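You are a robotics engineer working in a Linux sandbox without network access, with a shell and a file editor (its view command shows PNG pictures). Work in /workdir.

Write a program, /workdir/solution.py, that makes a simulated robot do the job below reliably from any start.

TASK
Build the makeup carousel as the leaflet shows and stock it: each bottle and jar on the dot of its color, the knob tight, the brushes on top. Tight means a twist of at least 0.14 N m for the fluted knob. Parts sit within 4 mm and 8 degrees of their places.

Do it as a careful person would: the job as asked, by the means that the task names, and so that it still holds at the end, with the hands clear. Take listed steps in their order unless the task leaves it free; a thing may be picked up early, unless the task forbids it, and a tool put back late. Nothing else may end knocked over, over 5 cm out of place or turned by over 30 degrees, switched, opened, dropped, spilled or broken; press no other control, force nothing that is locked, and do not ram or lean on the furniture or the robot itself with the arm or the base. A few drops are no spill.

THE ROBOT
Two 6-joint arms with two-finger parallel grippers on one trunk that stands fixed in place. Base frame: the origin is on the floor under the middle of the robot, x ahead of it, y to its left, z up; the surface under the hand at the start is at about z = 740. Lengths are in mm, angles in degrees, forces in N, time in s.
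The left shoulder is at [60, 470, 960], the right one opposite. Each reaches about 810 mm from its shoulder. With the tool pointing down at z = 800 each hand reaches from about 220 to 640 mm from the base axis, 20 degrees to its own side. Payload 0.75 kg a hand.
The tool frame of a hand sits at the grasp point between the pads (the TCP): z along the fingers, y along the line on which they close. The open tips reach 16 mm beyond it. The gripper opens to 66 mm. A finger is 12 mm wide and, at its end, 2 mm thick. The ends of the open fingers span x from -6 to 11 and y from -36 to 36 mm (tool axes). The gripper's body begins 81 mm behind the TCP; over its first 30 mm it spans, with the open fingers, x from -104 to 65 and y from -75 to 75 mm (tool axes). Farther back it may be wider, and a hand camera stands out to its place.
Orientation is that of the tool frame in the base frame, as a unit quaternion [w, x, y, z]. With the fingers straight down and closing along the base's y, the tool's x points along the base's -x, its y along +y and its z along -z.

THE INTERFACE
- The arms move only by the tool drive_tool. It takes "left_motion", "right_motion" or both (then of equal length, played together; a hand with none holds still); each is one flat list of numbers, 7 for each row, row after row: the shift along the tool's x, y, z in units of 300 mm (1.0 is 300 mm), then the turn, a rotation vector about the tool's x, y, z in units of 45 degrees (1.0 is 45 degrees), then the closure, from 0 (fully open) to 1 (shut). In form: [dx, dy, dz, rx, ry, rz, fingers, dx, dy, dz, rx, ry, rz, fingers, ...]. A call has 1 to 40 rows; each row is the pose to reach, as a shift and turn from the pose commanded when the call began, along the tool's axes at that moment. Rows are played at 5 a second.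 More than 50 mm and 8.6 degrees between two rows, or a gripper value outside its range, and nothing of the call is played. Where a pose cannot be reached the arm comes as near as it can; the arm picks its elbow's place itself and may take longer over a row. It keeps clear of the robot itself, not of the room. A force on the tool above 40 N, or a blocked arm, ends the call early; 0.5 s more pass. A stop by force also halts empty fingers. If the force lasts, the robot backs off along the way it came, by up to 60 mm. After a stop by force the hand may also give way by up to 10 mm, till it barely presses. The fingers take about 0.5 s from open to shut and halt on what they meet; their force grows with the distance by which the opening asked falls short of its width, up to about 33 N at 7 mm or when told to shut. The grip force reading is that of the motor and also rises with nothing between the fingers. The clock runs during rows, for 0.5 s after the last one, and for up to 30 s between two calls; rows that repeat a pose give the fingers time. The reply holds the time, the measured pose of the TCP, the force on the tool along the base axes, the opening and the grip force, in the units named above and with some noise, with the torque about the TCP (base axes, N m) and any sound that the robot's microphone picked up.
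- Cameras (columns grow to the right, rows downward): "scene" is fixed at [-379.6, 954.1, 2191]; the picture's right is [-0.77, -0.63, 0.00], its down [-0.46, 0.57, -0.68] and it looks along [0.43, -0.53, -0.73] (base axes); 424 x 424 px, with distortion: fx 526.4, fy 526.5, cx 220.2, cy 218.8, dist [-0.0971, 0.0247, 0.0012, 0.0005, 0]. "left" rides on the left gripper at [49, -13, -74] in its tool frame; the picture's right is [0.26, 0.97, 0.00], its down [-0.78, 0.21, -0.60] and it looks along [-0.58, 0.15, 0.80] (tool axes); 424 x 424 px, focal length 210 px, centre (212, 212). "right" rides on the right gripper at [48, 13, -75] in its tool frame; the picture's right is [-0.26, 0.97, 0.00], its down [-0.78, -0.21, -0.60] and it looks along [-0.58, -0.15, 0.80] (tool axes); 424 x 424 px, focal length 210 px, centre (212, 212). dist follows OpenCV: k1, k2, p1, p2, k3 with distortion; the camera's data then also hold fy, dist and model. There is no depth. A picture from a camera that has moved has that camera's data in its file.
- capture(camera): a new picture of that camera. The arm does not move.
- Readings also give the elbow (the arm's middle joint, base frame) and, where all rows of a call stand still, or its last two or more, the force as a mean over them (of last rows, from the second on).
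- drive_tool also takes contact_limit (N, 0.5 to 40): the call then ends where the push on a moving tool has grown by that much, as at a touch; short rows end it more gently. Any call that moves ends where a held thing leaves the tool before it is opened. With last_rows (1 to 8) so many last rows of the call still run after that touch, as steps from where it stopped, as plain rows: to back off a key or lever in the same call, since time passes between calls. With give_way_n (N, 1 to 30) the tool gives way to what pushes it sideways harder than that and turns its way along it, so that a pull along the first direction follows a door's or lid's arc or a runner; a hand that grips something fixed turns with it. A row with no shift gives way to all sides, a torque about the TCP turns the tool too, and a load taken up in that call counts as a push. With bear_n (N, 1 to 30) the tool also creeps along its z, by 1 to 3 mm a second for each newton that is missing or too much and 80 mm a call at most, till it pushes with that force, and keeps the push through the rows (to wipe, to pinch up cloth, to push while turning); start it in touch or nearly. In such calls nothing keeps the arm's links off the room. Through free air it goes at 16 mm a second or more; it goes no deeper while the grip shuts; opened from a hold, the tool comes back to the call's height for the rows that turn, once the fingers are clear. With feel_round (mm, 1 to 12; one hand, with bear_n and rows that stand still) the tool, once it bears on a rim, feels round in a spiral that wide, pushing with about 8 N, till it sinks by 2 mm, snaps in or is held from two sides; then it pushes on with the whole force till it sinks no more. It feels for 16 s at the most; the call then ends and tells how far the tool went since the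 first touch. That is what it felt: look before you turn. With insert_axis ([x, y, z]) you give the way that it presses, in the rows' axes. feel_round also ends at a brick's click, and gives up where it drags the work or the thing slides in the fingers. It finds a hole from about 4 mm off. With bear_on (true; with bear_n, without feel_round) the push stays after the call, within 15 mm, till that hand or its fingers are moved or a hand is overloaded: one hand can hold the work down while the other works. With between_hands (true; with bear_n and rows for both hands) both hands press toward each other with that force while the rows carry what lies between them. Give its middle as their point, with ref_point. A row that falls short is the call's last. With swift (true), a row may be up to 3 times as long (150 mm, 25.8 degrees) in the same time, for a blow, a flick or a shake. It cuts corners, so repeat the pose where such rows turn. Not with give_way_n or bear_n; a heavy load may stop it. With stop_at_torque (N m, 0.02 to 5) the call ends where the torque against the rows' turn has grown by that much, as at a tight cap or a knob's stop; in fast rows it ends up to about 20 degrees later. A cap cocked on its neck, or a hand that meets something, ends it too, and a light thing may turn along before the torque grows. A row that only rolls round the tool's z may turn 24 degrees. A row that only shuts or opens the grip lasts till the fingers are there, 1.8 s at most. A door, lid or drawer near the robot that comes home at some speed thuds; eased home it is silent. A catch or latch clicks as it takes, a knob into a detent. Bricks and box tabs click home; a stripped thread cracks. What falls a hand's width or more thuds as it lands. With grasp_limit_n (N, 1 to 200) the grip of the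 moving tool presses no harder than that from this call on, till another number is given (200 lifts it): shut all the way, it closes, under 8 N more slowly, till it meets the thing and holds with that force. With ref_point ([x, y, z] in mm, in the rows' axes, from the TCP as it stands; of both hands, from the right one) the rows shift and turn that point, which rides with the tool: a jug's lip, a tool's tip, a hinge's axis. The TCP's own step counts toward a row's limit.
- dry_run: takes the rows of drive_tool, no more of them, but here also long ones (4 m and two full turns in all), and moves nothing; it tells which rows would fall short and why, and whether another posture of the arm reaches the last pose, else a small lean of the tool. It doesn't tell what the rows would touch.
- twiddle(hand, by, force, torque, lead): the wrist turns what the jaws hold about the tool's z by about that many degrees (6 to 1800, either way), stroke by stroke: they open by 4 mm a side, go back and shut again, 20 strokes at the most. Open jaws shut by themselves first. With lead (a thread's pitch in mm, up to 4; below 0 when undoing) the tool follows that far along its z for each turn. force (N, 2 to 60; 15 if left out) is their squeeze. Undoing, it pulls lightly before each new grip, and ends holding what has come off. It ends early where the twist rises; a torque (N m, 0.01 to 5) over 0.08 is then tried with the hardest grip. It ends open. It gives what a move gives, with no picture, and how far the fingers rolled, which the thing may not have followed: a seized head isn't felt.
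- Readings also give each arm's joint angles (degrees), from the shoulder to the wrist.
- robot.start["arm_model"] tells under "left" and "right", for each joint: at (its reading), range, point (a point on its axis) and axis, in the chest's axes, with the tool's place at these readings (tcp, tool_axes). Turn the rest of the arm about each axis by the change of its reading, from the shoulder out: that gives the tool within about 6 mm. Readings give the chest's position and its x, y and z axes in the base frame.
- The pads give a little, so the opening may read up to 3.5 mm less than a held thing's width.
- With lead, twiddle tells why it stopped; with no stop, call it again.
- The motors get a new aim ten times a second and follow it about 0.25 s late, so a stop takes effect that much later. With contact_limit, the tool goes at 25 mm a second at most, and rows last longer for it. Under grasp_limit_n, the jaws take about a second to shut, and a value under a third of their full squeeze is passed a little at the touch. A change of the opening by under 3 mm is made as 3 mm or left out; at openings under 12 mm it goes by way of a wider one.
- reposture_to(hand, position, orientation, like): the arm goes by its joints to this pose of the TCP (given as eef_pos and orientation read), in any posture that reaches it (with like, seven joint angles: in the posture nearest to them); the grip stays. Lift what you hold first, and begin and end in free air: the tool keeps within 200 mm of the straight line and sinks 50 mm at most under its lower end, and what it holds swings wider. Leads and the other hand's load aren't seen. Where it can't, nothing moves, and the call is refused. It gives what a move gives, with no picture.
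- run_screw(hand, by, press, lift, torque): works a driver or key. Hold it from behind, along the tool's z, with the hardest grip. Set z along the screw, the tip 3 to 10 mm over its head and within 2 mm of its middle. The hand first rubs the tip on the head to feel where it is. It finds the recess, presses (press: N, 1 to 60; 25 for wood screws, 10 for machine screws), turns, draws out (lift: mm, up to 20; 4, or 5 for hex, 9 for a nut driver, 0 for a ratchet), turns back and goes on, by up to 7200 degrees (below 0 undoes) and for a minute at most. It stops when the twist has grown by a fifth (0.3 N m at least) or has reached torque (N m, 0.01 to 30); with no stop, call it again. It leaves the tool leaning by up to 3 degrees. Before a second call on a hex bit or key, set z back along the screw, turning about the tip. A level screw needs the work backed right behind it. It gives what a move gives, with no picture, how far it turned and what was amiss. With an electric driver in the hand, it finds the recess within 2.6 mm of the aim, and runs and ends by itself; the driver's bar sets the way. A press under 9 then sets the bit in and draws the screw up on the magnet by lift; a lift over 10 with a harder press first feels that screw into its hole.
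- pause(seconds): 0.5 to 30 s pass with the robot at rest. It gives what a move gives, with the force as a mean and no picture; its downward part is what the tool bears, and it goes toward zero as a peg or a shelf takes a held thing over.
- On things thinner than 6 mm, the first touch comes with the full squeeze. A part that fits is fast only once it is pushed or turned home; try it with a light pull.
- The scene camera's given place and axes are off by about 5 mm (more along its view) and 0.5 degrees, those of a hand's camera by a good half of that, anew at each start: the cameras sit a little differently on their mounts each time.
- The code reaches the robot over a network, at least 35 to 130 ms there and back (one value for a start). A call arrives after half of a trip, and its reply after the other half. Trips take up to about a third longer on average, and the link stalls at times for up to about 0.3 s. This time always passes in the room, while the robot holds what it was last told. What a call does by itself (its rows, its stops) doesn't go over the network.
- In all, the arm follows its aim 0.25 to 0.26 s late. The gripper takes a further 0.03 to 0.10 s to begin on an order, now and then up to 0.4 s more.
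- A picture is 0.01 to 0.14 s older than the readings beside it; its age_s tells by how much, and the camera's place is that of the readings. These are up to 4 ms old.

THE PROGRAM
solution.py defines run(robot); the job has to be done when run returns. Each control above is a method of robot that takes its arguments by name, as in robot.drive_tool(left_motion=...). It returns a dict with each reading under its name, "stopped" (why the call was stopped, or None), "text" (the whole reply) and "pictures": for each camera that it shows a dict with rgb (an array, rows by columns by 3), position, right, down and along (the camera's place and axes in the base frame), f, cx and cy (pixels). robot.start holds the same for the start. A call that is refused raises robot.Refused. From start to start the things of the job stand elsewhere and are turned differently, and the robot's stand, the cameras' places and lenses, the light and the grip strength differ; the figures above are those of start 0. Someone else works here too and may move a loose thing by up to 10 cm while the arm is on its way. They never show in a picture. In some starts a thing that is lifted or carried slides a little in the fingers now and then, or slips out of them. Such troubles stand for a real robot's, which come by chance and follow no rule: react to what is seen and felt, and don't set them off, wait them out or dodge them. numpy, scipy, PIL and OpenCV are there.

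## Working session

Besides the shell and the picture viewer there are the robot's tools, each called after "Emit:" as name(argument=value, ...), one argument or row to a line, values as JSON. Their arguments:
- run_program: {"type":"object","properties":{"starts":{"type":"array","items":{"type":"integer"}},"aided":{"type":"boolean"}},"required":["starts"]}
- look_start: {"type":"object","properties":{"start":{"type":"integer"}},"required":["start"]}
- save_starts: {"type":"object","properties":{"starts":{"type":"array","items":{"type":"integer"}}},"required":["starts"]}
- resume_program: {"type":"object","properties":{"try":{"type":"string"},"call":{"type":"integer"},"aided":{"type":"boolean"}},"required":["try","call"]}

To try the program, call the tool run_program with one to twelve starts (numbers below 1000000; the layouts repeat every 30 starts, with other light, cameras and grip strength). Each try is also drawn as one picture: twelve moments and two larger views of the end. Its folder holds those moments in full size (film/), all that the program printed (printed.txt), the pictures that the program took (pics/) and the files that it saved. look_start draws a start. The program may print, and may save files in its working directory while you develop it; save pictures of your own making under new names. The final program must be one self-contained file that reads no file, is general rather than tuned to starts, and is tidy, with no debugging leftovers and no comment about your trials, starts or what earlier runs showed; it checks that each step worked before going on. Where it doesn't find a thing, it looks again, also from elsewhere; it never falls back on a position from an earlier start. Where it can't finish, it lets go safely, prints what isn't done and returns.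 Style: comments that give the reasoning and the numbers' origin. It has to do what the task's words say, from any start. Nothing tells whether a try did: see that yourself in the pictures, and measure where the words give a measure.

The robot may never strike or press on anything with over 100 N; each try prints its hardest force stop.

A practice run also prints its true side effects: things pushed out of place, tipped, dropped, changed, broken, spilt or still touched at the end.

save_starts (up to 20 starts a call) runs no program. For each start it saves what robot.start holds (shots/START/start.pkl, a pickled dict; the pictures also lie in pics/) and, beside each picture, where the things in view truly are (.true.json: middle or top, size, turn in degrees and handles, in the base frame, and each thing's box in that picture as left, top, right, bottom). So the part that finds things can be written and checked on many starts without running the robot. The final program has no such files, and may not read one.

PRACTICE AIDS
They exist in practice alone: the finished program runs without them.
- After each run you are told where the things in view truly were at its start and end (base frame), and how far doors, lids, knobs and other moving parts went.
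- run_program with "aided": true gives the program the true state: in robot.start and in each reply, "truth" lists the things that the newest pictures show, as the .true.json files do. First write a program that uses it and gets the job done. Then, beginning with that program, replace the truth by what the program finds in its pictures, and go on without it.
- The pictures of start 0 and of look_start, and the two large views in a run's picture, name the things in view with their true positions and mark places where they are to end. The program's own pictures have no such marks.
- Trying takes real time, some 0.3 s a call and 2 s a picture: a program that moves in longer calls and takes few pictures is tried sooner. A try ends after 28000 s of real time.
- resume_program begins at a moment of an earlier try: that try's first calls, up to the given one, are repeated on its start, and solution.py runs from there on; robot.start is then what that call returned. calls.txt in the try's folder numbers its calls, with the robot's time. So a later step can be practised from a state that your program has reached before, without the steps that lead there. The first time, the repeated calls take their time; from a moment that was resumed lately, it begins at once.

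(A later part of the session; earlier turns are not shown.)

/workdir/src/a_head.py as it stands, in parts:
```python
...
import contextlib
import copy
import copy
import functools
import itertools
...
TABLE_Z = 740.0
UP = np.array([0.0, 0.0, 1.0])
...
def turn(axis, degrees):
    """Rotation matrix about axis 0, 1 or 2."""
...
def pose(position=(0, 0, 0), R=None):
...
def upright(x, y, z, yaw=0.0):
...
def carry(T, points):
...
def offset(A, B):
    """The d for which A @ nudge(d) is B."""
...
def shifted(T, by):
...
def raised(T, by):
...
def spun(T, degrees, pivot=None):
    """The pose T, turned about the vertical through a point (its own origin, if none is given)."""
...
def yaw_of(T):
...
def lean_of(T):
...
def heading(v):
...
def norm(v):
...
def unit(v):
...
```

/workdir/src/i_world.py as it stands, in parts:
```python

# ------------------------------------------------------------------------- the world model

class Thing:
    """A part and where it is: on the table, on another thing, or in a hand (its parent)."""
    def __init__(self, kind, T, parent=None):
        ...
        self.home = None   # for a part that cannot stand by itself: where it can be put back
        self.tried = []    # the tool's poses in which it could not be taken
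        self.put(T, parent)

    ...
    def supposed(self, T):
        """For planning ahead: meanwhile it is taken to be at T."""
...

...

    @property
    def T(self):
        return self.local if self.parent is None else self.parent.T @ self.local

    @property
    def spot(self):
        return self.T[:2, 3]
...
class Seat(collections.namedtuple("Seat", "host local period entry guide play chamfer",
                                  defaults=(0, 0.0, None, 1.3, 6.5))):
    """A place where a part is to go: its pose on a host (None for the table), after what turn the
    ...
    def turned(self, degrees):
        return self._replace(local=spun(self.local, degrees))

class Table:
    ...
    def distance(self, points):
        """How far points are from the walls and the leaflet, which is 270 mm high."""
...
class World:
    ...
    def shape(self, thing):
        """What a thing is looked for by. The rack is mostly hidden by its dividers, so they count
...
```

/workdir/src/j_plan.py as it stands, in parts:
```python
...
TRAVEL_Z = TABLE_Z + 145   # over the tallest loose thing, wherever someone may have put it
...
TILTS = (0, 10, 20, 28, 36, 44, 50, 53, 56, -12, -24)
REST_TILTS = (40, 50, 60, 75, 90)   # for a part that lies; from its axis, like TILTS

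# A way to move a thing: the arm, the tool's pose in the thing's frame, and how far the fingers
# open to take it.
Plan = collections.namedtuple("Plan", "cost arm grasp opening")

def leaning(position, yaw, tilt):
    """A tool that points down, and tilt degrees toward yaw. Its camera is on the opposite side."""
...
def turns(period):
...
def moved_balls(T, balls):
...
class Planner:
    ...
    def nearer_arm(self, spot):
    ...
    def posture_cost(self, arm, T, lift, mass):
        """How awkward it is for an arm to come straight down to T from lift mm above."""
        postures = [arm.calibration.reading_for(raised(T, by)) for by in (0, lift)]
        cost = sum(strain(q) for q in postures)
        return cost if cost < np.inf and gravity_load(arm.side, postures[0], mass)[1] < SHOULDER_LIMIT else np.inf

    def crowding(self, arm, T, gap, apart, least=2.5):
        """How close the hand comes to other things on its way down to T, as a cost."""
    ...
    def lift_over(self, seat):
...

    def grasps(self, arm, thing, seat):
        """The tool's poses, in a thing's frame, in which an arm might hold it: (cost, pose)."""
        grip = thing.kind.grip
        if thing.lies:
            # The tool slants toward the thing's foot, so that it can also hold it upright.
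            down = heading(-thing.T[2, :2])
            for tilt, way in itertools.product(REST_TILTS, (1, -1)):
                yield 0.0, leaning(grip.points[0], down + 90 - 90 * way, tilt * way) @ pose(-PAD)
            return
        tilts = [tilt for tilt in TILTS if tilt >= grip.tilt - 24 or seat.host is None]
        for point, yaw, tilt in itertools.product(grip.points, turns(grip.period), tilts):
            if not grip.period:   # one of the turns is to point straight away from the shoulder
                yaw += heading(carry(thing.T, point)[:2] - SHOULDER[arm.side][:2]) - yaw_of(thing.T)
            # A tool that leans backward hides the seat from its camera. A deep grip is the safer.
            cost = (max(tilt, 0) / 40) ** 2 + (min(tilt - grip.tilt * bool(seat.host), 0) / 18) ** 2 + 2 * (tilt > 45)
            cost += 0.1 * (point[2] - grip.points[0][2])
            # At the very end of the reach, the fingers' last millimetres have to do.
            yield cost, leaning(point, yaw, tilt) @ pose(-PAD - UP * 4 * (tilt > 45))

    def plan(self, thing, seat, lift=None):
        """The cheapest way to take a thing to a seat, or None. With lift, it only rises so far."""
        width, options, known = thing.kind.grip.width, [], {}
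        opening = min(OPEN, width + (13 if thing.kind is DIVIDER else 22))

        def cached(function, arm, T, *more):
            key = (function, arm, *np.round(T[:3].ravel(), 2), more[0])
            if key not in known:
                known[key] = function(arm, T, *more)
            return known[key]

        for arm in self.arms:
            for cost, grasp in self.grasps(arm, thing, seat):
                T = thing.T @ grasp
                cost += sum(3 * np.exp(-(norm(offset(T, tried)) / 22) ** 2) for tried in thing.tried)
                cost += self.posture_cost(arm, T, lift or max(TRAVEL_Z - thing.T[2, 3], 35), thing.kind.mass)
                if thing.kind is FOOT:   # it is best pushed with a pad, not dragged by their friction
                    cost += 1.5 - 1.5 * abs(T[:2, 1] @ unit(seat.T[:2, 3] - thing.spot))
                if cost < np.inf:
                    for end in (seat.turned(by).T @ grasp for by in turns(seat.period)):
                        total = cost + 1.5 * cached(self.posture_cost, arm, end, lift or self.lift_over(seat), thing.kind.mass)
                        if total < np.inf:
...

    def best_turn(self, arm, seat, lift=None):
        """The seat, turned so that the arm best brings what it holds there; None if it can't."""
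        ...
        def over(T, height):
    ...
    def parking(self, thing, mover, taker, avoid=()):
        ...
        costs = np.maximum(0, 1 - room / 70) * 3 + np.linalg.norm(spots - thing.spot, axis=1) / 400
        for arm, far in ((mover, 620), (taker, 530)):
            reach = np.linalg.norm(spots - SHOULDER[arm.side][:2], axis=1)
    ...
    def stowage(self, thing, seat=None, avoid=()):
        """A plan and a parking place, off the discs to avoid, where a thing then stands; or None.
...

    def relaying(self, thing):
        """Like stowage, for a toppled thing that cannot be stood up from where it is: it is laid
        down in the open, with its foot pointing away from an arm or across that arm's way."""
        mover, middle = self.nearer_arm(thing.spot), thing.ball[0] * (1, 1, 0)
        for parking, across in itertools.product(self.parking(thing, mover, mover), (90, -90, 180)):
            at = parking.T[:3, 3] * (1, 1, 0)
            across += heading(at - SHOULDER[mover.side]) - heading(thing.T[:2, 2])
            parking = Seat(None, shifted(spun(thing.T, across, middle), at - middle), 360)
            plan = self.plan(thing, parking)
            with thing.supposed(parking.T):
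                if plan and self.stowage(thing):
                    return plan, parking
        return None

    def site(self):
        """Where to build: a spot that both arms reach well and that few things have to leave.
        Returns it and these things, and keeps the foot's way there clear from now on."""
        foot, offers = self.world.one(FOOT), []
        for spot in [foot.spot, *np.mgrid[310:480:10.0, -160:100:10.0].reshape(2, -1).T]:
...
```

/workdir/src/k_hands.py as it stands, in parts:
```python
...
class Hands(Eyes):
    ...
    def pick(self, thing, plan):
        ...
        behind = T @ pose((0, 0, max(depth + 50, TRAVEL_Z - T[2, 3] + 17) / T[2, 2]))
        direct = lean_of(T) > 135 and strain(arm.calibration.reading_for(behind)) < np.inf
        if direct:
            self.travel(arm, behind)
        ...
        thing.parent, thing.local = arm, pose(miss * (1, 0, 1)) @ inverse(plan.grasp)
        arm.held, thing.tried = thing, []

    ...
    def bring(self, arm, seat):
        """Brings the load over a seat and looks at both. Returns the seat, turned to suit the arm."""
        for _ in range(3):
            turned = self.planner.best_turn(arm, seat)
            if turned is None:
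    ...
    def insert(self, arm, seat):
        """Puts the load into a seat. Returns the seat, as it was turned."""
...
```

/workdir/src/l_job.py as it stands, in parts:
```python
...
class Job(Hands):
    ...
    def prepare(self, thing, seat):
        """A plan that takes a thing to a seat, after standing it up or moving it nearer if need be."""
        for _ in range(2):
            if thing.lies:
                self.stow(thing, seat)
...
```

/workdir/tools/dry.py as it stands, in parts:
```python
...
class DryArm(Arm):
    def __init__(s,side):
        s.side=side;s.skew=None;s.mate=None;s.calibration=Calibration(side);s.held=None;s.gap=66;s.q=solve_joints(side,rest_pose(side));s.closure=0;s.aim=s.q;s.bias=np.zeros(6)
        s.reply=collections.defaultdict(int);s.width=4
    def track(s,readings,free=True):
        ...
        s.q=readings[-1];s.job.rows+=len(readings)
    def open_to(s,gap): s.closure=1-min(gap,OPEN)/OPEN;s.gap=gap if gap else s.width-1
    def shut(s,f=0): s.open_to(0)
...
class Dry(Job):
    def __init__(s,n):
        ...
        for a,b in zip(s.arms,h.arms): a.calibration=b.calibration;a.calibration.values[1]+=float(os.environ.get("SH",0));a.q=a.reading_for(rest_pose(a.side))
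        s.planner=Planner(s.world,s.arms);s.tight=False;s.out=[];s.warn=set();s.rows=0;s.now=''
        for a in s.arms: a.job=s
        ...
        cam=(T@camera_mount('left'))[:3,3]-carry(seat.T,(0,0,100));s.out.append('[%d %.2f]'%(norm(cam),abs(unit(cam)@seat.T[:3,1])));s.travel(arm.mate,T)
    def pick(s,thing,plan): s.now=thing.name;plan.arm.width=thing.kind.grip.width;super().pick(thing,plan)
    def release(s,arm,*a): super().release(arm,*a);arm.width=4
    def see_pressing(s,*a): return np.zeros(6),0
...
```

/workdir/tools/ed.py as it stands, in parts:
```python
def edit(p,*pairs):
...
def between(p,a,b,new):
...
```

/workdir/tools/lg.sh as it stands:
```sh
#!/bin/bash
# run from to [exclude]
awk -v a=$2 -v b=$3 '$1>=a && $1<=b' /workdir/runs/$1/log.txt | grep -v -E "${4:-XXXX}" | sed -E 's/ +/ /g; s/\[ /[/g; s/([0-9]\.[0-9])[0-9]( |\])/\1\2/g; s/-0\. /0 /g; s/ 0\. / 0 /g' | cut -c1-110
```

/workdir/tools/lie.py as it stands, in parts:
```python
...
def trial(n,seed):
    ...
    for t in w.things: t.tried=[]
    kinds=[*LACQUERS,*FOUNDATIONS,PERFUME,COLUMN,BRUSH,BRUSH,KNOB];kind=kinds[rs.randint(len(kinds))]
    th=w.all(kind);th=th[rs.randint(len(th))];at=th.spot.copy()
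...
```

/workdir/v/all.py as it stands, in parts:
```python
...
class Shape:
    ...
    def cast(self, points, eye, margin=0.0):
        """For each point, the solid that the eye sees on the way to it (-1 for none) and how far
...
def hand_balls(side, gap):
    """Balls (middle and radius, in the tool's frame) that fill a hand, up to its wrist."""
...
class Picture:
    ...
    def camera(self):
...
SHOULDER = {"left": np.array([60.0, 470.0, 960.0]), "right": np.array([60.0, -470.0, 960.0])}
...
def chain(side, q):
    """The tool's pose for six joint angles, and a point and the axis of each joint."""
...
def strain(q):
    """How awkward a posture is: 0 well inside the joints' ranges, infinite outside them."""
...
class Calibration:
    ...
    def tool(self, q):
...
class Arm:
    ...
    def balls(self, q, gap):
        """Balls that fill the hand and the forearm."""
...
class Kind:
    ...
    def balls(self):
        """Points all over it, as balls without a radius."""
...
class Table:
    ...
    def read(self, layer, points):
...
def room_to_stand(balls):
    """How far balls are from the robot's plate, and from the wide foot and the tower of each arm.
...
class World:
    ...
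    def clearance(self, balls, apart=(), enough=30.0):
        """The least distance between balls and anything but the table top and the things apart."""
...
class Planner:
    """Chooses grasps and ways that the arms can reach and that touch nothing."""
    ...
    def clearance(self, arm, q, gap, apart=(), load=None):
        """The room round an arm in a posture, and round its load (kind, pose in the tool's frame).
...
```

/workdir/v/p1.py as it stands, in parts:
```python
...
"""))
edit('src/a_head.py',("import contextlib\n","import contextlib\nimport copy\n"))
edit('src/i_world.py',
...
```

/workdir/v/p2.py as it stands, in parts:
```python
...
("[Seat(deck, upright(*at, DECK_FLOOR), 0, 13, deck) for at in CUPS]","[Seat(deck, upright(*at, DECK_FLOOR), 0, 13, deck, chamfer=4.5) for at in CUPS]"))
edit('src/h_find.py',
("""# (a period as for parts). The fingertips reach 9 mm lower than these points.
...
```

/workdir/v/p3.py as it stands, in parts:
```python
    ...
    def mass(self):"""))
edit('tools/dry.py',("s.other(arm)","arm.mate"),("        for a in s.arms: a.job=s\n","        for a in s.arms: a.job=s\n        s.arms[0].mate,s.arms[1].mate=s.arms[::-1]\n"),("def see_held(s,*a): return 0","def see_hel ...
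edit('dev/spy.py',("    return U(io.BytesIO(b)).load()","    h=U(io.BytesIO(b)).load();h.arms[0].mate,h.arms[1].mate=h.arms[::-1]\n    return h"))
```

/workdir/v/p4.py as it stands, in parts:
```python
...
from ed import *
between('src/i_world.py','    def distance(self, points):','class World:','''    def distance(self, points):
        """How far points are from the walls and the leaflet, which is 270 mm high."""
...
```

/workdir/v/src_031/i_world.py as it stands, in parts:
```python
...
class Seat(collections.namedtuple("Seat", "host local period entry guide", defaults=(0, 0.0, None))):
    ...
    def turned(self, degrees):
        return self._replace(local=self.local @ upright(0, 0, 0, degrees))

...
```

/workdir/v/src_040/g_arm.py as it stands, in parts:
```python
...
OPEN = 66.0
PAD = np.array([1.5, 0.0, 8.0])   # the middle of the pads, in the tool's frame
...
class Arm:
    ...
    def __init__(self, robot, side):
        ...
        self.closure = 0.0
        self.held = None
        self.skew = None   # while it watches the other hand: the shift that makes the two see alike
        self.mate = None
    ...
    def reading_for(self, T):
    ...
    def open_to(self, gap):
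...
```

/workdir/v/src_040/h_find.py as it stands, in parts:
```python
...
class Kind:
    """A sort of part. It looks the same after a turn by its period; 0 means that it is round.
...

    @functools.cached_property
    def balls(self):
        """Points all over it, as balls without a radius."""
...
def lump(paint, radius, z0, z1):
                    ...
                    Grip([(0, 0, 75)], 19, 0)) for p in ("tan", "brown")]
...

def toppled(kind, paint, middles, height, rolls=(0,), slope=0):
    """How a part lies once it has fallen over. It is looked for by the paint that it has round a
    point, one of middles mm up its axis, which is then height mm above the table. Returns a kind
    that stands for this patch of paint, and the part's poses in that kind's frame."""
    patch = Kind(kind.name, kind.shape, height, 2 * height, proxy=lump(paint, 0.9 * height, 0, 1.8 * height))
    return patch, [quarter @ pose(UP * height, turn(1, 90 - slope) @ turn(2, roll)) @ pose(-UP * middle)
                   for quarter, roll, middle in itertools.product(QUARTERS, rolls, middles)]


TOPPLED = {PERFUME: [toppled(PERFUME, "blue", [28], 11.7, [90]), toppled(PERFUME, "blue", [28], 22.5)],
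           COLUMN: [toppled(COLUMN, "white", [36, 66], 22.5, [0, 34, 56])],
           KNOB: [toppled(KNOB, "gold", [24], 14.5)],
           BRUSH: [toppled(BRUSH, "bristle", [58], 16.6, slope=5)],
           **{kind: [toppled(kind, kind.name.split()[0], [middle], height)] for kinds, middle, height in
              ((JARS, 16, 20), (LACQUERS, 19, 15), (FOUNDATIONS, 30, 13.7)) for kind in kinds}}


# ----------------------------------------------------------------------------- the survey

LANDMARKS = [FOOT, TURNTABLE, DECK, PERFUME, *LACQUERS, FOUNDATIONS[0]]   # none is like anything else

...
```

```bash
cd /workdir/tools; sed -i 's/s.tight=False;s.out=\[\]/s.tight=False;s.patience=40;s.out=[]/' dry.py; export OMP_NUM_THREADS=1 OPENBLAS_NUM_THREADS=1; (timeout 550 python3 lie.py 0 5 > ../v/lie0.txt 2>&1 &) ; timeout 550 python3 lie.py 1 5 > ../v/lie1.txt 2>&1; sleep 20; cut -c1-250 ../v/lie0.txt ../v/lie1.txt
```

```text
False 4 0 brown foundation [525. -97.] -26 558 >lac:r0 >dec:r0 >kno:r0 >kno:r0 ['there was no way to move the brown found'] ['stow'] 7
False 4 3 tan foundation [ 229. -513.] -69 155 >jar:r0 >jar:r0 >jar:r0 >jar:r0 ['there was no way to move the tan foundat'] ['stow'] 14
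False 8 0 brown foundation [ 542. -325.] 12 463 >jar:r0 >fou:r0 >dec:r0 >fou:r0 ['there was no way to move the brown found'] ['stow'] 7
False 10 1 brown foundation [ 237. -209.] -172 357 >per:r0 >per:r0 >per:r0 >per:r0 ['there was no way to move the brown found'] ['stow'] 6
False 10 2 brush [229. 434.] -103 178 >tur:l0 >tur:l0 >tur:l0 >tur:l0 ['there was no way to move the brush.'] ['stow'] 10
False 12 2 tan foundation [ 488. -416.] 70 415 >per:r0 >jar:r0 >per:r0 >per:r0 ['there was no way to move the tan foundat'] ['stow'] 16
False 12 4 knob [ 523. -270.] -43 490 >dec:r0 >fou:r0 >lac:r0 >fou:r0 ['there was no way to move the knob.'] ['stow'] 12
False 16 1 brown foundation [ 514. -102.] -30 548 >jar:r0 >dec:r1 >lac:r0 >rin:r0 ['there was no way to move the brown found'] ['stow'] 5
False 16 3 knob [245. -12.] 44 480 >fou:l0 >rin:r0 >jar:l0 >bru:l0 ['there was no way to move the knob.'] ['stow'] 13
False 18 1 perfume [ 667. -267.] -40 609 >dec:r0 >lac:r0 >lac:r0 >lac:r0 ['there was no way to move the perfume.'] ['stow'] 7
False 20 0 brush [242. 520.] 108 196 >bru:l0 >bru:l0 >bru:l0 >bru:l0 ['there was no way to move the brush.'] ['stow'] 13
False 22 1 red lacquer [ 566. -129.] 49 585 >fou:r0 >dec:r1 >lac:r0 >lac:r0 ['there was no way to move the red lacquer'] ['stow'] 5
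False 24 3 brown foundation [530.  63.] -75 609 >dec:r0 >kno:r0 >tur:l0 >tur:l0 ['there was no way to move the brown found'] ['stow'] 14
False 1 0 knob [221.  30.] -50 456 >lac:l0 >fou:r0 >bru:l0 >bru:l0 ['there was no way to move the knob.'] ['stow'] 17
False 1 2 purple lacquer [ 221. -207.] 92 307 >per:r0 >fou:r0 >fou:r0 >jar:r0 ['there was no way to move the purple lacq'] ['stow'] 18
False 1 4 column [446. 324.] -20 355 >tur:l0 >bru:l0 >bru:l0 >bru:l0 ['there was no way to move the column.'] ['stow'] 10
False 5 0 brush [222. 490.] 109 172 >bru:l0 >tur:l0 >bru:l0 >bru:l0 ['there was no way to move the brush.'] ['stow'] 13
False 5 1 brush [251. 311.] 140 274 >bru:l0 >bru:l1 >bru:l0 >bru:l0 ['there was no way to move the brush.'] ['stow'] 13
False 9 2 tan foundation [ 454. -361.] 27 372 >jar:r1 >lac:r0 >lac:r0 >lac:r0 ['there was no way to move the tan foundat'] ['stow'] 11
False 9 3 perfume [ 249. -272.] 164 311 >lac:r0 >lac:r0 >fou:r0 >fou:r0 ['there was no way to move the perfume.'] ['stow'] 9
False 13 0 red lacquer [223. 125.] -168 418 >kno:l0 >fou:l0 >col:l0 >fou:l0 ['there was no way to move the red lacquer'] ['stow'] 8
False 15 0 brown foundation [ 497. -341.] -9 414 >lac:r0 >fou:r0 >dec:r0 >jar:r0 ['there was no way to move the brown found'] ['stow'] 17
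False 15 1 brown foundation [ 486. -382.] -50 407 >lac:r0 >jar:r0 >fou:r0 >fou:r0 ['there was no way to move the brown found'] ['stow'] 13
False 17 0 column [230. 233.] 146 340 >fou:l0 >kno:l0 >bru:l1 >bru:l0 ['there was no way to move the column.'] ['stow'] 11
False 17 4 column [224. 296.] -73 214 >fou:l0 >bru:l1 >bru:l0 >bru:l0 ['there was no way to move the column.'] ['stow'] 13
False 19 4 red lacquer [ 335. -401.] -124 302 >lac:r1 >lac:r2 >lac:r4 >lac:r5 ['no free way for the right arm.'] ['stow', 'pick', 'pick', 'travel', 'route'] 7
False 21 0 brown foundation [ 477. -361.] -30 394 >lac:r0 >fou:r0 >fou:r0 >fou:r0 ['there was no way to move the brown found'] ['stow'] 11
False 21 1 brush [234. 582.] -152 237 >bru:l0 >bru:l0 >bru:l0 >bru:l0 ['there was no way to move the brush.'] ['stow'] 10
False 25 0 perfume [ 227. -404.] -170 219 >kno:r0 >kno:r0 >kno:r0 >kno:r0 ['there was no way to move the perfume.'] ['stow'] 7
False 29 3 brush [237. 319.] 157 264 >bru:l0 >tur:l0 >bru:l0 >bru:l0 ['there was no way to move the brush.'] ['stow'] 11
58 of 75
```

```bash
cd /workdir; rm -rf v/src_041; cp -r src v/src_041; cat tools/ed.py; cat v/f1.py; grep -n "grip.width" src/*.py | cut -c1-150; tools/lg.sh 041_start98 0 99999 | grep -n "SAY\|lean\|TEST" | tail -20
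```

```text
def edit(p,*pairs):
    p='/workdir/'+p;s=open(p).read()
    for a,b in pairs:
        assert a in s,(p,a)
        s=s.replace(a,b)
    open(p,'w').write(s)
def between(p,a,b,new):
    p='/workdir/'+p;s=open(p).read();i=s.index(a);j=s.index(b,i+1) if b else len(s);open(p,'w').write(s[:i]+new+s[j:])
import sys;sys.path.insert(0,'/workdir/tools')
from lib import *
Eyes.log=lambda s,*a:None
ims=[]
for run,a,b,name in [('037_start3',330,341,'perfume'),('037_start21',166,177,'perfume'),('037_start12',235,244,'perfume'),('037_start12',264,272,'perfume'),('037_start12',65,74,'column'),('037_start0',267,276,'perfume'),('037_start0',97,106,'red lacquer'),('037_start21',115,124,'knob'),('037_start21',524,533,'tan foundation'),('037_start0',64,75,'knob'),('037_start8',162,170,'column'),('037_start0',319,327,'brown foundation')]:
    L=load(run);key=max((k for k in L['states'] if L['states'][k][0]<=a),key=lambda k:L['states'][k][0]);h=load_state(L['states'][key][1],None)
    S=shots(run,h);P=[S[i] for i in sorted(S) if a<i<=b];t=[t for t in h.world.things if t.name==name][0];t.put(upright(*t.spot,740))
    for k in [2]:
        t0=time.time();ok=h.world.locate(t,P[:k],.3,True);p=h.world.best_views(t,P[:k])[0];f=h.world.sight(t,p,6,RESTING)
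        print(run,k,ok,t.ball[0],round(heading(t.T[:2,2])),round(f.match,2),[round(h.world.sight(t,p,6,RESTING).match,2) for p in P[:k]],round(p.paint_match(t.kind.shape,f.T,t.kind.height),2),round(time.time()-t0))
    ims.append(draw(p,[(t.kind.shape,f.T)],280))
cv2.imwrite('/workdir/v/a.png',np.vstack([np.hstack(ims[:4]),np.hstack(ims[4:8]),np.hstack(ims[8:])]))
src/g_arm.py:107:        return self.held is not None and self.gap > max(self.held.kind.grip.width - 5, 1.2)
src/j_plan.py:106:        width, options, known = thing.kind.grip.width, [], {}
src/j_plan.py:146:                offers.append((cost + self.crowding(arm, T, thing.kind.grip.width + 9, [thing], least=0), turned))
src/k_hands.py:248:        arm, width = plan.arm, thing.kind.grip.width
src/k_hands.py:364:        arm.open_to(thing.kind.grip.width + 9)
src/l_job.py:255:            arm.open_to(KNOB.grip.width + 18)
src/l_job.py:270:                    arm.open_to(KNOB.grip.width + 14)
src/l_job.py:278:                arm.open_to(KNOB.grip.width + 14)
269:566 lean 0 [21.4 9.5 8.2]
270:566 lean 0 [21.9 5.4 6.5]
271:566 SAY Try 4 with the divider: neither arm can bring the divider to its place.
274:571 lean 0 [19.2 13.0 9.9]
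275:571 lean 6 [9.1 5.9 19.9]
276:571 lean 0 [22.5 9.6 10.4]
277:571 lean 0 [22.1 5.2 5.4]
278:571 SAY Try 5 with the divider: neither arm can bring the divider to its place.
281:576 lean 0 [19.4 12.9 9.8]
282:576 lean 6 [10.5 5.2 19.6]
283:576 lean 0 [22.2 9.4 9.4 ]
284:576 lean 0 [22.3 6.2 6.6]
285:576 SAY Try 6 with the divider: neither arm can bring the divider to its place.
288:581 lean 0 [19.2 12.6 10.0]
289:581 lean 6 [9.7 5.2 19.8]
290:581 lean 0 [21.3 9.6 10.2]
291:581 lean 0 [22.1 4.8 6.0]
292:581 SAY Try 7 with the divider: neither arm can bring the divider to its place.
294:582 SAY Giving up: the divider would not go into its place.
295:584 SAY Not done: the deck is not in its place; the brush is not in its place; the brush is not in its place; 
```

```bash
cd /workdir; cat > v/e42.py <<'EOF'
import sys;sys.path.insert(0,'/workdir/tools')
from ed import *
edit('src/a_head.py',("import copy\nimport copy\n","import copy\n"))
edit('src/g_arm.py',
("        self.held = None\n","        self.held, self.width = None, 0.0   # its load, and how wide that is between the pads\n"),
("self.gap > max(self.held.kind.grip.width - 5, 1.2)","self.gap > max(self.width - 5, 1.2)"))
edit('src/h_find.py',
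('''    @functools.cache
    def pattern(''','''    def width(self, grasp):
        """How wide it is between the pads of a tool that has this pose in its frame."""
        pads = carry(grasp, [PAD + (x, 0, z) for x in (-4, 0, 4) for z in (-4, 0, 4)])
        return 2e4 * self.shape.cast(pads, carry(grasp, (0, 1e4, 0)))[1].max()

    @functools.cache
    def pattern('''))
between('src/h_find.py','def toppled(','\n\n# ------','''def toppled(kind, paint, middles, height, rolls=(0,), slope=0):
    """How a part lies once it has fallen over. It is looked for by the paint that it has round a
    point, one of middles mm up its axis, which is then height mm above the table. Returns a kind
    that stands for this patch of paint, and the part's poses in that kind's frame."""
    patch = Kind(kind.name, kind.shape, height, 2 * height, proxy=lump(paint, 0.9 * height, 0, 1.8 * height))
    rests = [quarter @ pose(UP * height, turn(1, 90 - slope) @ turn(2, roll)) @ pose(-UP * middle)
             for quarter, roll, middle in itertools.product(QUARTERS, rolls, middles)]
    return patch, rests + [pose(UP * kind.height, turn(1, 180))] * (kind in SQUAT)


SQUAT = [*JARS, KNOB]   # these can also come to stand on their heads
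TOPPLED = {PERFUME: [toppled(PERFUME, "blue", [28], 11.7, [90]), toppled(PERFUME, "blue", [28], 22.5)],
           COLUMN: [toppled(COLUMN, "white", [36, 66], 22.5, [0, 34, 56])],
           KNOB: [toppled(KNOB, "gold", [24], 14.5)],
           BRUSH: [toppled(BRUSH, "bristle", [58], 16.6, slope=5)],
           **{kind: [toppled(kind, kind.name.split()[0], [middle], height)] for kinds, middle, height in
              ((JARS, 16, 20), (LACQUERS, 19, 15), (FOUNDATIONS, 30, 13.7)) for kind in kinds}}
# How far up its axis a toppled part can be held, if its usual grip is out of reach.
BELLY = {PERFUME: 28, COLUMN: 45, KNOB: 10, BRUSH: 20, **dict.fromkeys(JARS + LACQUERS, 18), **dict.fromkeys(FOUNDATIONS, 25)}
''')
edit('src/i_world.py',
("        return self._replace(local=spun(self.local, degrees))","        return self._replace(local=self.local @ upright(0, 0, 0, degrees))"),
('''    @property
    def ball(self):''','''    @property
    def inverted(self):
        return lean_of(self.T) > 135

    @property
    def ball(self):'''),
("        self.tried = []    # the tool's poses in which it could not be taken\n","        self.tried = []    # the tool's poses in which it could not be taken\n"))
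edit('src/j_plan.py',
("REST_TILTS = (40, 50, 60, 75, 90)   # for a part that lies; from its axis, like TILTS","TOPPLED_TILTS = (40, 50, 60, 75, 90, 105, 120, 135, 145)   # from the part's axis, like TILTS"),
('''# A way to move a thing: the arm, the tool's pose in the thing's frame, and how far the fingers
# open to take it.
Plan = collections.namedtuple("Plan", "cost arm grasp opening")''','''# A way to move a thing: the arm, the tool's pose in the thing's frame, how wide the thing is
# there, and how far the fingers open to take it.
Plan = collections.namedtuple("Plan", "cost arm grasp width opening")'''),
('''        postures = [arm.calibration.reading_for(raised(T, by)) for by in (0, lift)]
        cost = sum(strain(q) for q in postures)
''','''        if lean_of(T) < 118 or abs(T[2, 1]) > 0.5:   # the hand, or one of its fingers, would lie too low
            return np.inf
        postures = [arm.calibration.reading_for(raised(T, by)) for by in (0, lift)]
        cost = sum(strain(q) for q in postures) + (T[2, 1] / 0.25) ** 2
'''),
("self.crowding(arm, T, thing.kind.grip.width + 9, [thing], least=0)","self.crowding(arm, T, arm.width + 9, [thing], least=0)"))
between('src/j_plan.py','    def grasps(','    def best_turn(','''    def grasps(self, arm, thing, seat):
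        """The tool's poses, in a standing thing's frame, in which an arm might hold it: (cost, pose, width)."""
        grip = thing.kind.grip
        tilts = [tilt for tilt in TILTS if tilt >= grip.tilt - 24 or seat.host is None]
        for point, yaw, tilt in itertools.product(grip.points, turns(grip.period), tilts):
            if not grip.period:   # one of the turns is to point straight away from the shoulder
                yaw += heading(carry(thing.T, point)[:2] - SHOULDER[arm.side][:2]) - yaw_of(thing.T)
            # A tool that leans backward hides the seat from its camera. A deep grip is the safer.
            cost = (max(tilt, 0) / 40) ** 2 + (min(tilt - grip.tilt * bool(seat.host), 0) / 18) ** 2 + 2 * (tilt > 45)
            cost += 0.1 * (point[2] - grip.points[0][2])
            # At the very end of the reach, the fingers' last millimetres have to do.
            yield cost, leaning(point, yaw, tilt) @ pose(-PAD - UP * 4 * (tilt > 45)), grip.width

    def toppled_grasps(self, arm, thing, seat):
        """The same for a thing that has fallen over. A tool that slants toward its foot can then also
        hold it upright. Where it is round, the tool may lean sideways, with a shallower grip."""
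        kind, down = thing.kind, heading(-thing.T[2, :2])
        for cost, z, period in ((0, kind.grip.points[0][2], kind.grip.period), (0.5, BELLY[kind], kind.period)):
            sideways = range(0, 360, 20) if thing.inverted else (0,) if period else (0, -20, 20)
            for aside, tilt, way in itertools.product(sideways, TOPPLED_TILTS, (1, -1)):
                grasp = leaning((0, 0, z), down + aside + 90 - 90 * way, tilt * way)
                grasp = grasp @ pose(-PAD - UP * 3 * bool(aside or thing.inverted))
                if lean_of(thing.T @ grasp) > 118:
                    width = kind.width(grasp) if cost else kind.grip.width
                    hand = moved_balls(grasp, hand_balls(arm.side, round(width) + 3))
                    if (kind.shape.distance(hand[:, :3]) - hand[:, 3]).min() > 0:
                        yield cost, grasp, width

    def plan(self, thing, seat, lift=None):
        """The cheapest way to take a thing to a seat, or None. With lift, it only rises so far."""
        options, known, mass = [], {}, thing.kind.mass
        spare = 13 if thing.kind is DIVIDER else 16 if thing.lies else 22

        def cached(function, arm, T, *more):
            key = (function, arm, *np.round(T[:3].ravel(), 2), more[0])
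            if key not in known:
                known[key] = function(arm, T, *more)
            return known[key]

        for arm in self.arms:
            for cost, grasp, width in (self.toppled_grasps if thing.lies else self.grasps)(arm, thing, seat):
                T = thing.T @ grasp
                cost += sum(3 * np.exp(-(norm(offset(T, tried)) / 22) ** 2) for tried in thing.tried)
                cost += self.posture_cost(arm, T, lift or max(TRAVEL_Z - thing.T[2, 3], 35), mass)
                if thing.kind is FOOT:   # it is best pushed with a pad, not dragged by their friction
                    cost += 1.5 - 1.5 * abs(T[:2, 1] @ unit(seat.T[:2, 3] - thing.spot))
                if cost < np.inf:
                    for end in (seat.turned(by).T @ grasp for by in turns(seat.period)):
                        total = cost + 1.5 * cached(self.posture_cost, arm, end, lift or self.lift_over(seat), mass)
                        if total < np.inf:
                            options.append((Plan(total, arm, grasp, width, min(OPEN, width + spare)), T, end))
        best = None
        for plan, T, end in sorted(options, key=lambda option: option[0].cost):
            if best and plan.cost >= best.cost:
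                break
            cost = plan.cost + cached(self.crowding, plan.arm, T, plan.opening, [thing])
            if cost < (best.cost if best else np.inf):
                cost += cached(self.crowding, plan.arm, end, plan.width + 9, [thing])
                if cost < (best.cost if best else np.inf):
                    best = plan._replace(cost=cost)
        return best

''')
between('src/j_plan.py','    def relaying(','    def site(','''    def relaying(self, thing):
        """Like stowage, for a toppled thing that cannot be stood up from where it is: it is laid
        on its side in the open, with its foot pointing away from an arm or across that arm's way."""
        mover, flat = self.nearer_arm(thing.spot), thing.T
        if thing.inverted:
            flat = raised(TOPPLED[thing.kind][0][1][0], TABLE_Z)
        middle = carry(flat, UP * thing.kind.height / 2) * (1, 1, 0)
        for parking, across in itertools.product(self.parking(thing, mover, mover), (90, -90, 180)):
            at = parking.T[:3, 3] * (1, 1, 0)
            across += heading(at - SHOULDER[mover.side]) - heading(flat[:2, 2])
            parking = Seat(None, shifted(spun(flat, across, middle), at - middle), 360 * bool(thing.kind.period))
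            plan = self.plan(thing, parking)
            with thing.supposed(parking.T):
                if plan and self.stowage(thing):
                    return plan, parking
        return None

''')
edit('src/k_hands.py',
("        arm, width = plan.arm, thing.kind.grip.width\n","        arm, width = plan.arm, plan.width\n"),
("        arm.held, thing.tried = thing, []","        arm.held, arm.width, thing.tried = thing, width, []"),
("arm.open_to(thing.kind.grip.width + 9)","arm.open_to(arm.width + 9)"))
edit('src/l_job.py',("        for _ in range(2):\n            if thing.lies:","        for _ in range(3):\n            if thing.lies:"))
edit('tools/lie.py',("for _ in range(2):","for _ in range(3):"),("BRUSH,BRUSH,KNOB];","BRUSH,BRUSH,KNOB,*JARS];"))
edit('tools/dry.py',("s.width=4","s.width=s.wide=4"),("s.width-1","s.wide-1"),("plan.arm.width=thing.kind.grip.width","plan.arm.wide=plan.width"),("arm.width=4","arm.wide=4"))
EOF
python3 v/e42.py; cd tools; export OMP_NUM_THREADS=1 OPENBLAS_NUM_THREADS=1; (timeout 550 python3 lie.py 0 5 > ../v/lie0.txt 2>&1 &) ; timeout 550 python3 lie.py 1 5 > ../v/lie1.txt 2>&1; sleep 20; cut -c1-250 ../v/lie0.txt ../v/lie1.txt
```

```text
False 4 1 purple lacquer [ 365. -372.] -167 356 >lac:r5 >lac:r8 >lac:r11 >lac:r14 ['no free way for the right arm.'] ['stow', 'pick', 'pick', 'travel', 'route'] 6
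False 4 3 tan foundation [ 229. -513.] -69 155 >fou:r9 ['no free way for the right arm.', 'there is no place to put the tan foundat'] ['empty'] 5
False 12 4 teal jar [ 400. -168.] 159 473 >jar:r6 ['no free way for the right arm.'] ['empty', 'set_down', 'bring', 'travel', 'route'] 12
False 28 3 red lacquer [ 269. -553.] -79 215 >lac:r4 ['no free way for the right arm.', 'there is no place to put the red lacquer'] ['empty'] 7
71 of 75
False 15 2 tan foundation [ 360. -491.] -111 313 >fou:r3 >fou:r6 >fou:r9 >fou:r12 ['no free way for the right arm.'] ['stow', 'pick', 'pick', 'travel', 'route'] 10
False 17 0 column [230. 233.] 146 340 >fou:l0 >kno:l0 >bru:l1 >bru:l0 ['there was no way to move the column.'] ['stow'] 28
False 25 3 perfume [ 299. -423.] -150 277 >per:r3 >per:r6 >per:r9 >per:r11 ['no free way for the right arm.'] ['stow', 'pick', 'pick', 'travel', 'route'] 8
72 of 75
```

```bash
cd /workdir/tools; cat > ../v/r1.py <<'EOF'
import sys;sys.path.insert(0,'/workdir/tools')
import lie
from lie import *
import lib
orig=Planner.route
seen=set()
def route(s,arm,goal):
    try: return orig(s,arm,goal)
    except Trouble:
        if cur not in seen:
            seen.add(cur)
            q=arm.reading_for(goal);load=arm.held and (arm.held.kind,arm.held.local)
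            sys.stdout.write('%s from %s q %s to %s q %s held %s\n'%(cur,arm.T[:3,3].round(),arm.q.round(),goal[:3,3].round(),q.round(),bool(arm.held)))
            for nm,qq in(('start',arm.q),('goal',q)):
                for up in(0,40,80,140):
                    q2=arm.reading_for(raised(arm.calibration.tool(qq),up));b=arm.balls(q2,arm.gap)
                    sys.stdout.write('   %s +%d room %.0f stand %.0f read %.0f q %s\n'%(nm,up,s.clearance(arm,q2,arm.gap,[arm.held],load),room_to_stand(b),room_to_stand(moved_balls(chain(arm.side,q2)[0],hand_balls(arm.side,round(arm.gap)))),q2.round()))
        raise
Planner.route=route
for cur in[(4,1),(4,3),(12,4),(28,3),(15,2),(25,3)]: trial(*cur)
EOF
python3 ../v/r1.py
```

```text
(4, 1) from [ 300. -470. 1080.] q [  1. -23. 109.  -3.  94.   3.] to [ 302. -474.  902.] q [-29. -13. 145.  40.  58. -80.] held False
   start +0 room 30 stand 124 read 122 q [  1. -23. 109.  -3.  94.   3.]
   start +40 room 30 stand 145 read 141 q [  1. -22. 101.  -3. 102.   3.]
   start +80 room 30 stand 153 read 151 q [  1. -20.  91.  -3. 109.   3.]
   start +140 room 30 stand 183 read 180 q [  1. -15.  74.  -3. 121.   3.]
   goal +0 room -35 stand 52 read 45 q [-29. -13. 145.  40.  58. -80.]
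   goal +40 room -35 stand 67 read 74 q [-29. -19. 141.  37.  66. -73.]
   goal +80 room -35 stand 85 read 79 q [-29. -23. 136.  34.  73. -66.]
   goal +140 room -35 stand 85 read 79 q [-29. -26. 127.  33.  84. -59.]
(4, 3) from [ 242. -540.  763.] q [  1.  16. 147. -39.  37. -76.] to [ 339. -461.  788.] q [-10.   8. 151.  76.  18.   8.] held True
   start +0 room 9 stand 16 read 16 q [  1.  16. 147. -39.  37. -76.]
   start +40 room 9 stand 30 read 30 q [  1.   6. 147. -33.  45. -84.]
   start +80 room 9 stand 30 read 29 q [  1.  -3. 146. -28.  55. -91.]
   start +140 room 9 stand 47 read 48 q [  1. -14. 141. -25.  69. -98.]
   goal +0 room 17 stand 49 read 58 q [-10.   8. 151.  76.  18.   8.]
   goal +40 room 17 stand 50 read 57 q [-10.  -2. 149.  48.  22.  38.]
   goal +80 room 17 stand 51 read 60 q [-10. -11. 147.  32.  31.  55.]
   goal +140 room 17 stand 66 read 65 q [-10. -20. 141.  22.  44.  68.]
(12, 4) from [ 387. -173.  766.] q [ 50.  28. 120. -75.  12. -81.] to [ 517. -525.  799.] q [ -28.   42.  102.   69.   63. -138.] held True
   start +0 room 11 stand 62 read 54 q [ 50.  28. 120. -75.  12. -81.]
   start +40 room 16 stand 62 read 56 q [  50.   22.  120.  -55.   15. -101.]
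   start +80 room 30 stand 62 read 57 q [  50.   16.  119.  -42.   20. -115.]
   start +140 room 30 stand 107 read 105 q [  50.    8.  116.  -30.   29. -128.]
   goal +0 room 0 stand 130 read 224 q [ -28.   42.  102.   69.   63. -138.]
   goal +40 room 0 stand 111 read 224 q [ -28.   36.  103.   67.   65. -133.]
   goal +80 room 0 stand 121 read 224 q [ -28.   31.  103.   65.   67. -127.]
   goal +140 room 0 stand 125 read 224 q [ -28.   24.  101.   62.   70. -119.]
(28, 3) from [ 273. -532.  765.] q [-12.  20. 135.  -9.  46. -98.] to [ 321. -570.  791.] q [-20.  16. 129.  -4.  46.  86.] held True
   start +0 room 12 stand 54 read 53 q [-12.  20. 135.  -9.  46. -98.]
   start +40 room 12 stand 54 read 52 q [-12.  12. 134.  -8.  54. -99.]
   start +80 room 12 stand 67 read 67 q [ -12.    5.  133.   -8.   63. -100.]
   start +140 room 12 stand 77 read 73 q [ -12.   -3.  128.   -7.   76. -101.]
   goal +0 room 13 stand 87 read 83 q [-20.  16. 129.  -4.  46.  86.]
   goal +40 room 13 stand 87 read 83 q [-20.  10. 128.  -4.  54.  86.]
   goal +80 room 13 stand 98 read 101 q [-20.   4. 125.  -4.  62.  86.]
   goal +140 room 13 stand 107 read 105 q [-20.  -3. 120.  -4.  74.  86.]
(15, 2) from [ 300. -470. 1080.] q [  1. -22. 109.  -5.  96.  -0.] to [ 328. -592.  902.] q [ -46.    9.  121.   30.   78. -136.] held False
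   start +0 room 30 stand 124 read 124 q [  1. -22. 109.  -5.  96.  -0.]
   start +40 room 30 stand 145 read 139 q [  1. -21. 100.  -5. 103.  -0.]
   start +80 room 30 stand 153 read 147 q [  1. -19.  91.  -5. 111.  -0.]
   start +140 room 30 stand 183 read 179 q [  1. -14.  73.  -5. 123.  -0.]
   goal +0 room -40 stand 86 read 78 q [ -46.    9.  121.   30.   78. -136.]
   goal +40 room -40 stand 108 read 96 q [ -46.    4.  118.   29.   84. -132.]
   goal +80 room -40 stand 120 read 116 q [ -46.    1.  114.   29.   90. -128.]
   goal +140 room -40 stand 143 read 131 q [ -46.   -3.  106.   29.  100. -121.]
(25, 3) from [ 300. -470. 1080.] q [  1. -22. 108.  -1.  93.  -0.] to [ 254. -549.  902.] q [ -48.   -5.  137.   29.   72. -105.] held False
   start +0 room 30 stand 124 read 123 q [  1. -22. 108.  -1.  93.  -0.]
   start +40 room 30 stand 145 read 150 q [  1. -21. 100.  -1. 100.  -0.]
   start +80 room 30 stand 153 read 158 q [  1. -19.  90.  -1. 108.  -0.]
   start +140 room 30 stand 183 read 182 q [  1. -14.  73.  -1. 120.  -0.]
   goal +0 room -40 stand 45 read 45 q [ -48.   -5.  137.   29.   72. -105.]
   goal +40 room -35 stand 57 read 58 q [ -48.  -10.  133.   28.   80. -100.]
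   goal +80 room -40 stand 69 read 73 q [-48. -14. 128.  27.  88. -96.]
   goal +140 room -40 stand 72 read 76 q [-48. -18. 120.  28.  99. -90.]
```

```bash
cd /workdir; cat > v/e43.py <<'EOF'
import sys;sys.path.insert(0,'/workdir/tools')
from ed import *
edit('src/k_hands.py',
('''        direct = lean_of(T) > 135 and strain(arm.calibration.reading_for(behind)) < np.inf
''','''        q = arm.calibration.reading_for(behind)
        direct = lean_of(T) > 135 and strain(q) < np.inf and self.planner.clearance(arm, q, OPEN, self.arms) > 8
'''))
edit('src/j_plan.py',
('''        for arm, far in ((mover, 620), (taker, 530)):''','''        # Next to a wall, the hand has no room to turn.
        costs += np.maximum(0, 1 - self.world.table.read(self.world.table.open, spots) / 170) * 10
        for arm, far in ((mover, 620), (taker, 530)):'''))
EOF
python3 v/e43.py; cd tools; export OMP_NUM_THREADS=1 OPENBLAS_NUM_THREADS=1; (timeout 570 python3 lie.py 0 7 > ../v/lie0.txt 2>&1 &) ; timeout 560 python3 lie.py 1 7 > ../v/lie1.txt 2>&1; sleep 15; cut -c1-250 ../v/lie0.txt ../v/lie1.txt
```

```text
False 12 4 teal jar [ 400. -168.] 159 473 >jar:r6 ['no free way for the right arm.'] ['empty', 'set_down', 'bring', 'travel', 'route'] 13
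False 26 6 teal jar [687.  32.] 52 765 >dec:r0 >tur:l0 >tur:l0 >tur:l0 ['there was no way to move the teal jar.'] ['stow'] 34
False 28 3 red lacquer [ 269. -553.] -79 215 >lac:r1 ['no free way for the right arm.', 'there is no place to put the red lacquer'] ['empty'] 6
102 of 105
False 17 0 column [230. 233.] 146 340 >fou:l0 >kno:l0 >bru:l1 >fou:l0 ['there was no way to move the column.'] ['stow'] 31
104 of 105
```

```bash
cd /workdir; cat v/h3.py | head -50; for r in runs/04[01]_start*; do grep -H "SAY Try" $r/log.txt | grep "jar\|knob" | cut -c6-120; done
```

```text
import sys;sys.path.insert(0,'/workdir/tools')
from lib import *
Eyes.log=lambda s,*a:None
def offers(w,thing,pictures):
    kind,before,out=thing.kind,thing.T,[];pictures=[p.without([t for t in w.things if thing not in (t,t.parent)]) for p in pictures]
    taken=[(t.disc[0],t.kind.radius) for t in w.things if thing not in (t,t.parent) and t.T[2,3]<TABLE_Z+30]
    for finder,rests in [(kind,[np.eye(4)])]+TOPPLED.get(kind,[]):
        turns=np.arange(0,max(kind.period,1) if finder is kind else 90,min(6,300/kind.radius))
        spots=finder.likely_spots(pictures,taken,5,before[:2,3])
        for (score,spot),rest in itertools.product(spots,rests):
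            if score>.25 and w.table.room(spot)>0 and score>.6*max(s for s,q in spots if w.table.room(q)>0):
                thing.put(upright(*spot,TABLE_Z)@rest)
                views=w.best_views(thing,pictures)[:3]
                w.find_turn(thing,views[:2],turns,finder.doubt,(*spot,0))
                fits=[w.sight(thing,p,finder.doubt) for p in views]
                if not fits: continue
                m=np.mean([f.match for f in fits])
                if score*m*m<.12: continue
                thing.slide(views[0].camera@fits[0].T)
                pm=np.mean([p.paint_match(kind.shape,f.T,kind.height) for p,f in zip(views,fits)]) if kind in TOPPLED else 1
                again=[w.sight(thing,p,1,(1,1,.5,1,1,2)) for p in views]
                out.append(dict(T=thing.T,score=score,match=[round(f.match,2) for f in fits],vis=[round(f.visible,2) for f in fits],again=[round(f.match,2) for f in again],pm=pm,clear=w.clearance(moved_balls(thing.T,kind.balls),[thing,*w.riders(thing)]),room=float(w.table.room(thing.disc[0])),lies=bool(thing.lies),mid=thing.disc[0],old=score*m*m*pm))
    thing.put(before)
    return out
res=[]
def record(tag,run,thing,o,true):
    res.append((tag,run,thing.name,o,true));pickle.dump(res,open('/workdir/v/off_%s.pkl'%sys.argv[1],'wb'))
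if sys.argv[1]=='a':
  for run,a,b,name in [('037_start3',330,341,'perfume'),('037_start21',166,177,'perfume'),('037_start12',235,244,'perfume'),('037_start12',264,272,'perfume'),('037_start12',65,74,'column'),('037_start0',267,276,'perfume'),('037_start0',97,106,'red lacquer'),('037_start21',115,124,'knob'),('037_start21',524,533,'tan foundation'),('037_start0',64,75,'knob'),('037_start8',162,170,'column'),('037_start0',319,327,'brown foundation')]:
    L=load(run);key=max((k for k in L['states'] if L['states'][k][0]<=a),key=lambda k:L['states'][k][0]);h=load_state(L['states'][key][1],None)
    S=shots(run,h);P=[S[i] for i in sorted(S) if a<i<=b];t=[t for t in h.world.things if t.name==name][0];t.put(upright(*t.spot,740))
    record('lying',run,t,offers(h.world,t,P[:2]),None)
  # the searches of 040
  for run,a,b,name in [('040_start98',178,186,'knob'),('040_start61',284,292,'teal jar'),('040_start75',89,99,'knob'),('040_start72',106,114,'column'),('040_start64',618,626,'knob'),('040_start89',411,420,'column'),('040_start77',89,99,'red lacquer'),('040_start77',290,299,'column')]:
    L=load(run);key=max((k for k in L['states'] if L['states'][k][0]<=a),key=lambda k:L['states'][k][0]);h=load_state(L['states'][key][1],None)
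    S=shots(run,h);P=[S[i] for i in sorted(S) if a<i<=b];t=[t for t in h.world.things if t.name==name][0];t.put(upright(*t.spot,740))
    record('040',run,t,offers(h.world,t,P[:2]),None)
for run in dict(a=['039_start60'],b=['039_start62','039_start66','039_start70'])[sys.argv[1]]:
    L=load(run);h=load_state(L['states']['survey1'][1],None);S=shots(run,h);P=[S[i] for i in sorted(S) if i<=L['states']['survey1'][0]];w=h.world;rs=np.random.RandomState(0)
    for kind in [KNOB,COLUMN,BRUSH,*JARS,*LACQUERS,*FOUNDATIONS,PERFUME,RING,DECK]:
        t=w.one(kind);true=t.T
        V=w.best_views(t,P)[:2];t.put(shifted(true,(50,50,0)));record('up',run,t,offers(w,t,V),true);t.put(true)
        g=Thing(kind,upright(400,0,740));w.things.append(g)
        record('negall',run,g,offers(w,g,P),None)
        for k in rs.choice(16,2,replace=False): record('neg',run,g,offers(w,g,P[k:k+2]),None)
        w.things.remove(g)
040_start61/log.txt:283 SAY Try 1 with the teal jar: the teal jar slipped out of the fingers.
040_start61/log.txt:314 SAY Try 2 with the teal jar: there was no way to move the teal jar.
040_start61/log.txt:336 SAY Try 3 with the teal jar: there was no way to move the teal jar.
040_start61/log.txt:362 SAY Try 4 with the teal jar: there was no way to move the teal jar.
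040_start61/log.txt:387 SAY Try 5 with the teal jar: there was no way to move the teal jar.
040_start61/log.txt:414 SAY Try 6 with the teal jar: there was no way to move the teal jar.
040_start61/log.txt:439 SAY Try 7 with the teal jar: there was no way to move the teal jar.
040_start64/log.txt:617 SAY Try 1 with the knob: the knob slipped out of the fingers.
040_start64/log.txt:630 SAY Try 2 with the knob: the knob is not where it was.
040_start64/log.txt:641 SAY Try 3 with the knob: the knob is not where it was.
040_start64/log.txt:656 SAY Try 4 with the knob: the fingers missed the knob.
040_start64/log.txt:663 SAY Try 5 with the knob: the knob is not where it was.
040_start64/log.txt:679 SAY Try 6 with the knob: the knob cannot be set down the way it lies in the fingers.
040_start64/log.txt:779 SAY Try 7 with the knob: the knob does not sit right.
040_start75/log.txt:88 SAY Try 1 with the knob: the knob slipped out of the fingers.
040_start75/log.txt:105 SAY Try 2 with the knob: the knob is not where it was.
040_start75/log.txt:116 SAY Try 3 with the knob: the knob is not where it was.
040_start75/log.txt:122 SAY Try 4 with the knob: the knob is not where it was.
040_start75/log.txt:130 SAY Try 5 with the knob: the knob is not where it was.
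040_start75/log.txt:145 SAY Try 6 with the knob: the fingers missed the knob.
040_start75/log.txt:164 SAY Try 7 with the knob: the fingers missed the knob.
040_start75/log.txt:165 SAY Try 1 with the foot: the knob would not go into its place.
040_start75/log.txt:323 SAY Try 1 with the yellow jar: the yellow jar slipped out of the fingers.
040_start88/log.txt:72 SAY Try 1 with the teal jar: the teal jar is not where it was.
040_start98/log.txt:177 SAY Try 1 with the knob: the knob slipped out of the fingers.
040_start98/log.txt:189 SAY Try 2 with the knob: the knob is not where it was.
041_start61/log.txt:269 SAY Try 1 with the teal jar: the teal jar slipped out of the fingers.
041_start64/log.txt:208 SAY Try 1 with the yellow jar: the yellow jar is not where it was.
041_start64/log.txt:234 SAY Try 2 with the yellow jar: the yellow jar sticks.
041_start75/log.txt:84 SAY Try 1 with the knob: the knob slipped out of the fingers.
041_start75/log.txt:94 SAY Try 2 with the knob: the knob is not where it was.
041_start75/log.txt:111 SAY Try 3 with the knob: the fingers missed the knob.
041_start75/log.txt:128 SAY Try 4 with the knob: the fingers missed the knob.
041_start75/log.txt:145 SAY Try 5 with the knob: the fingers missed the knob.
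041_start75/log.txt:165 SAY Try 6 with the knob: the fingers missed the knob.
041_start75/log.txt:184 SAY Try 7 with the knob: the fingers missed the knob.
041_start75/log.txt:185 SAY Try 1 with the foot: the knob would not go into its place.
041_start75/log.txt:203 SAY Try 1 with the knob: the fingers missed the knob.
041_start75/log.txt:219 SAY Try 2 with the knob: the fingers missed the knob.
041_start75/log.txt:237 SAY Try 3 with the knob: the fingers missed the knob.
041_start75/log.txt:256 SAY Try 4 with the knob: the fingers missed the knob.
041_start75/log.txt:275 SAY Try 5 with the knob: the fingers missed the knob.
041_start75/log.txt:295 SAY Try 6 with the knob: the fingers missed the knob.
041_start75/log.txt:314 SAY Try 7 with the knob: the fingers missed the knob.
041_start75/log.txt:315 SAY Try 2 with the foot: the knob would not go into its place.
041_start75/log.txt:332 SAY Try 1 with the knob: the fingers missed the knob.
041_start75/log.txt:350 SAY Try 2 with the knob: the fingers missed the knob.
041_start75/log.txt:369 SAY Try 3 with the knob: the fingers missed the knob.
041_start88/log.txt:269 SAY Try 1 with the teal jar: the teal jar slipped out of the fingers.
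041_start88/log.txt:334 SAY Try 2 with the teal jar: the teal jar is not to be found.
041_start88/log.txt:398 SAY Try 3 with the teal jar: the teal jar is not to be found.
041_start88/log.txt:464 SAY Try 4 with the teal jar: the teal jar is not where it was.
041_start88/log.txt:527 SAY Try 5 with the teal jar: the teal jar is not to be found.
041_start88/log.txt:591 SAY Try 6 with the teal jar: the teal jar is not to be found.
041_start88/log.txt:654 SAY Try 7 with the teal jar: the teal jar is not to be found.
041_start98/log.txt:158 SAY Try 1 with the knob: the knob slipped out of the fingers.
```

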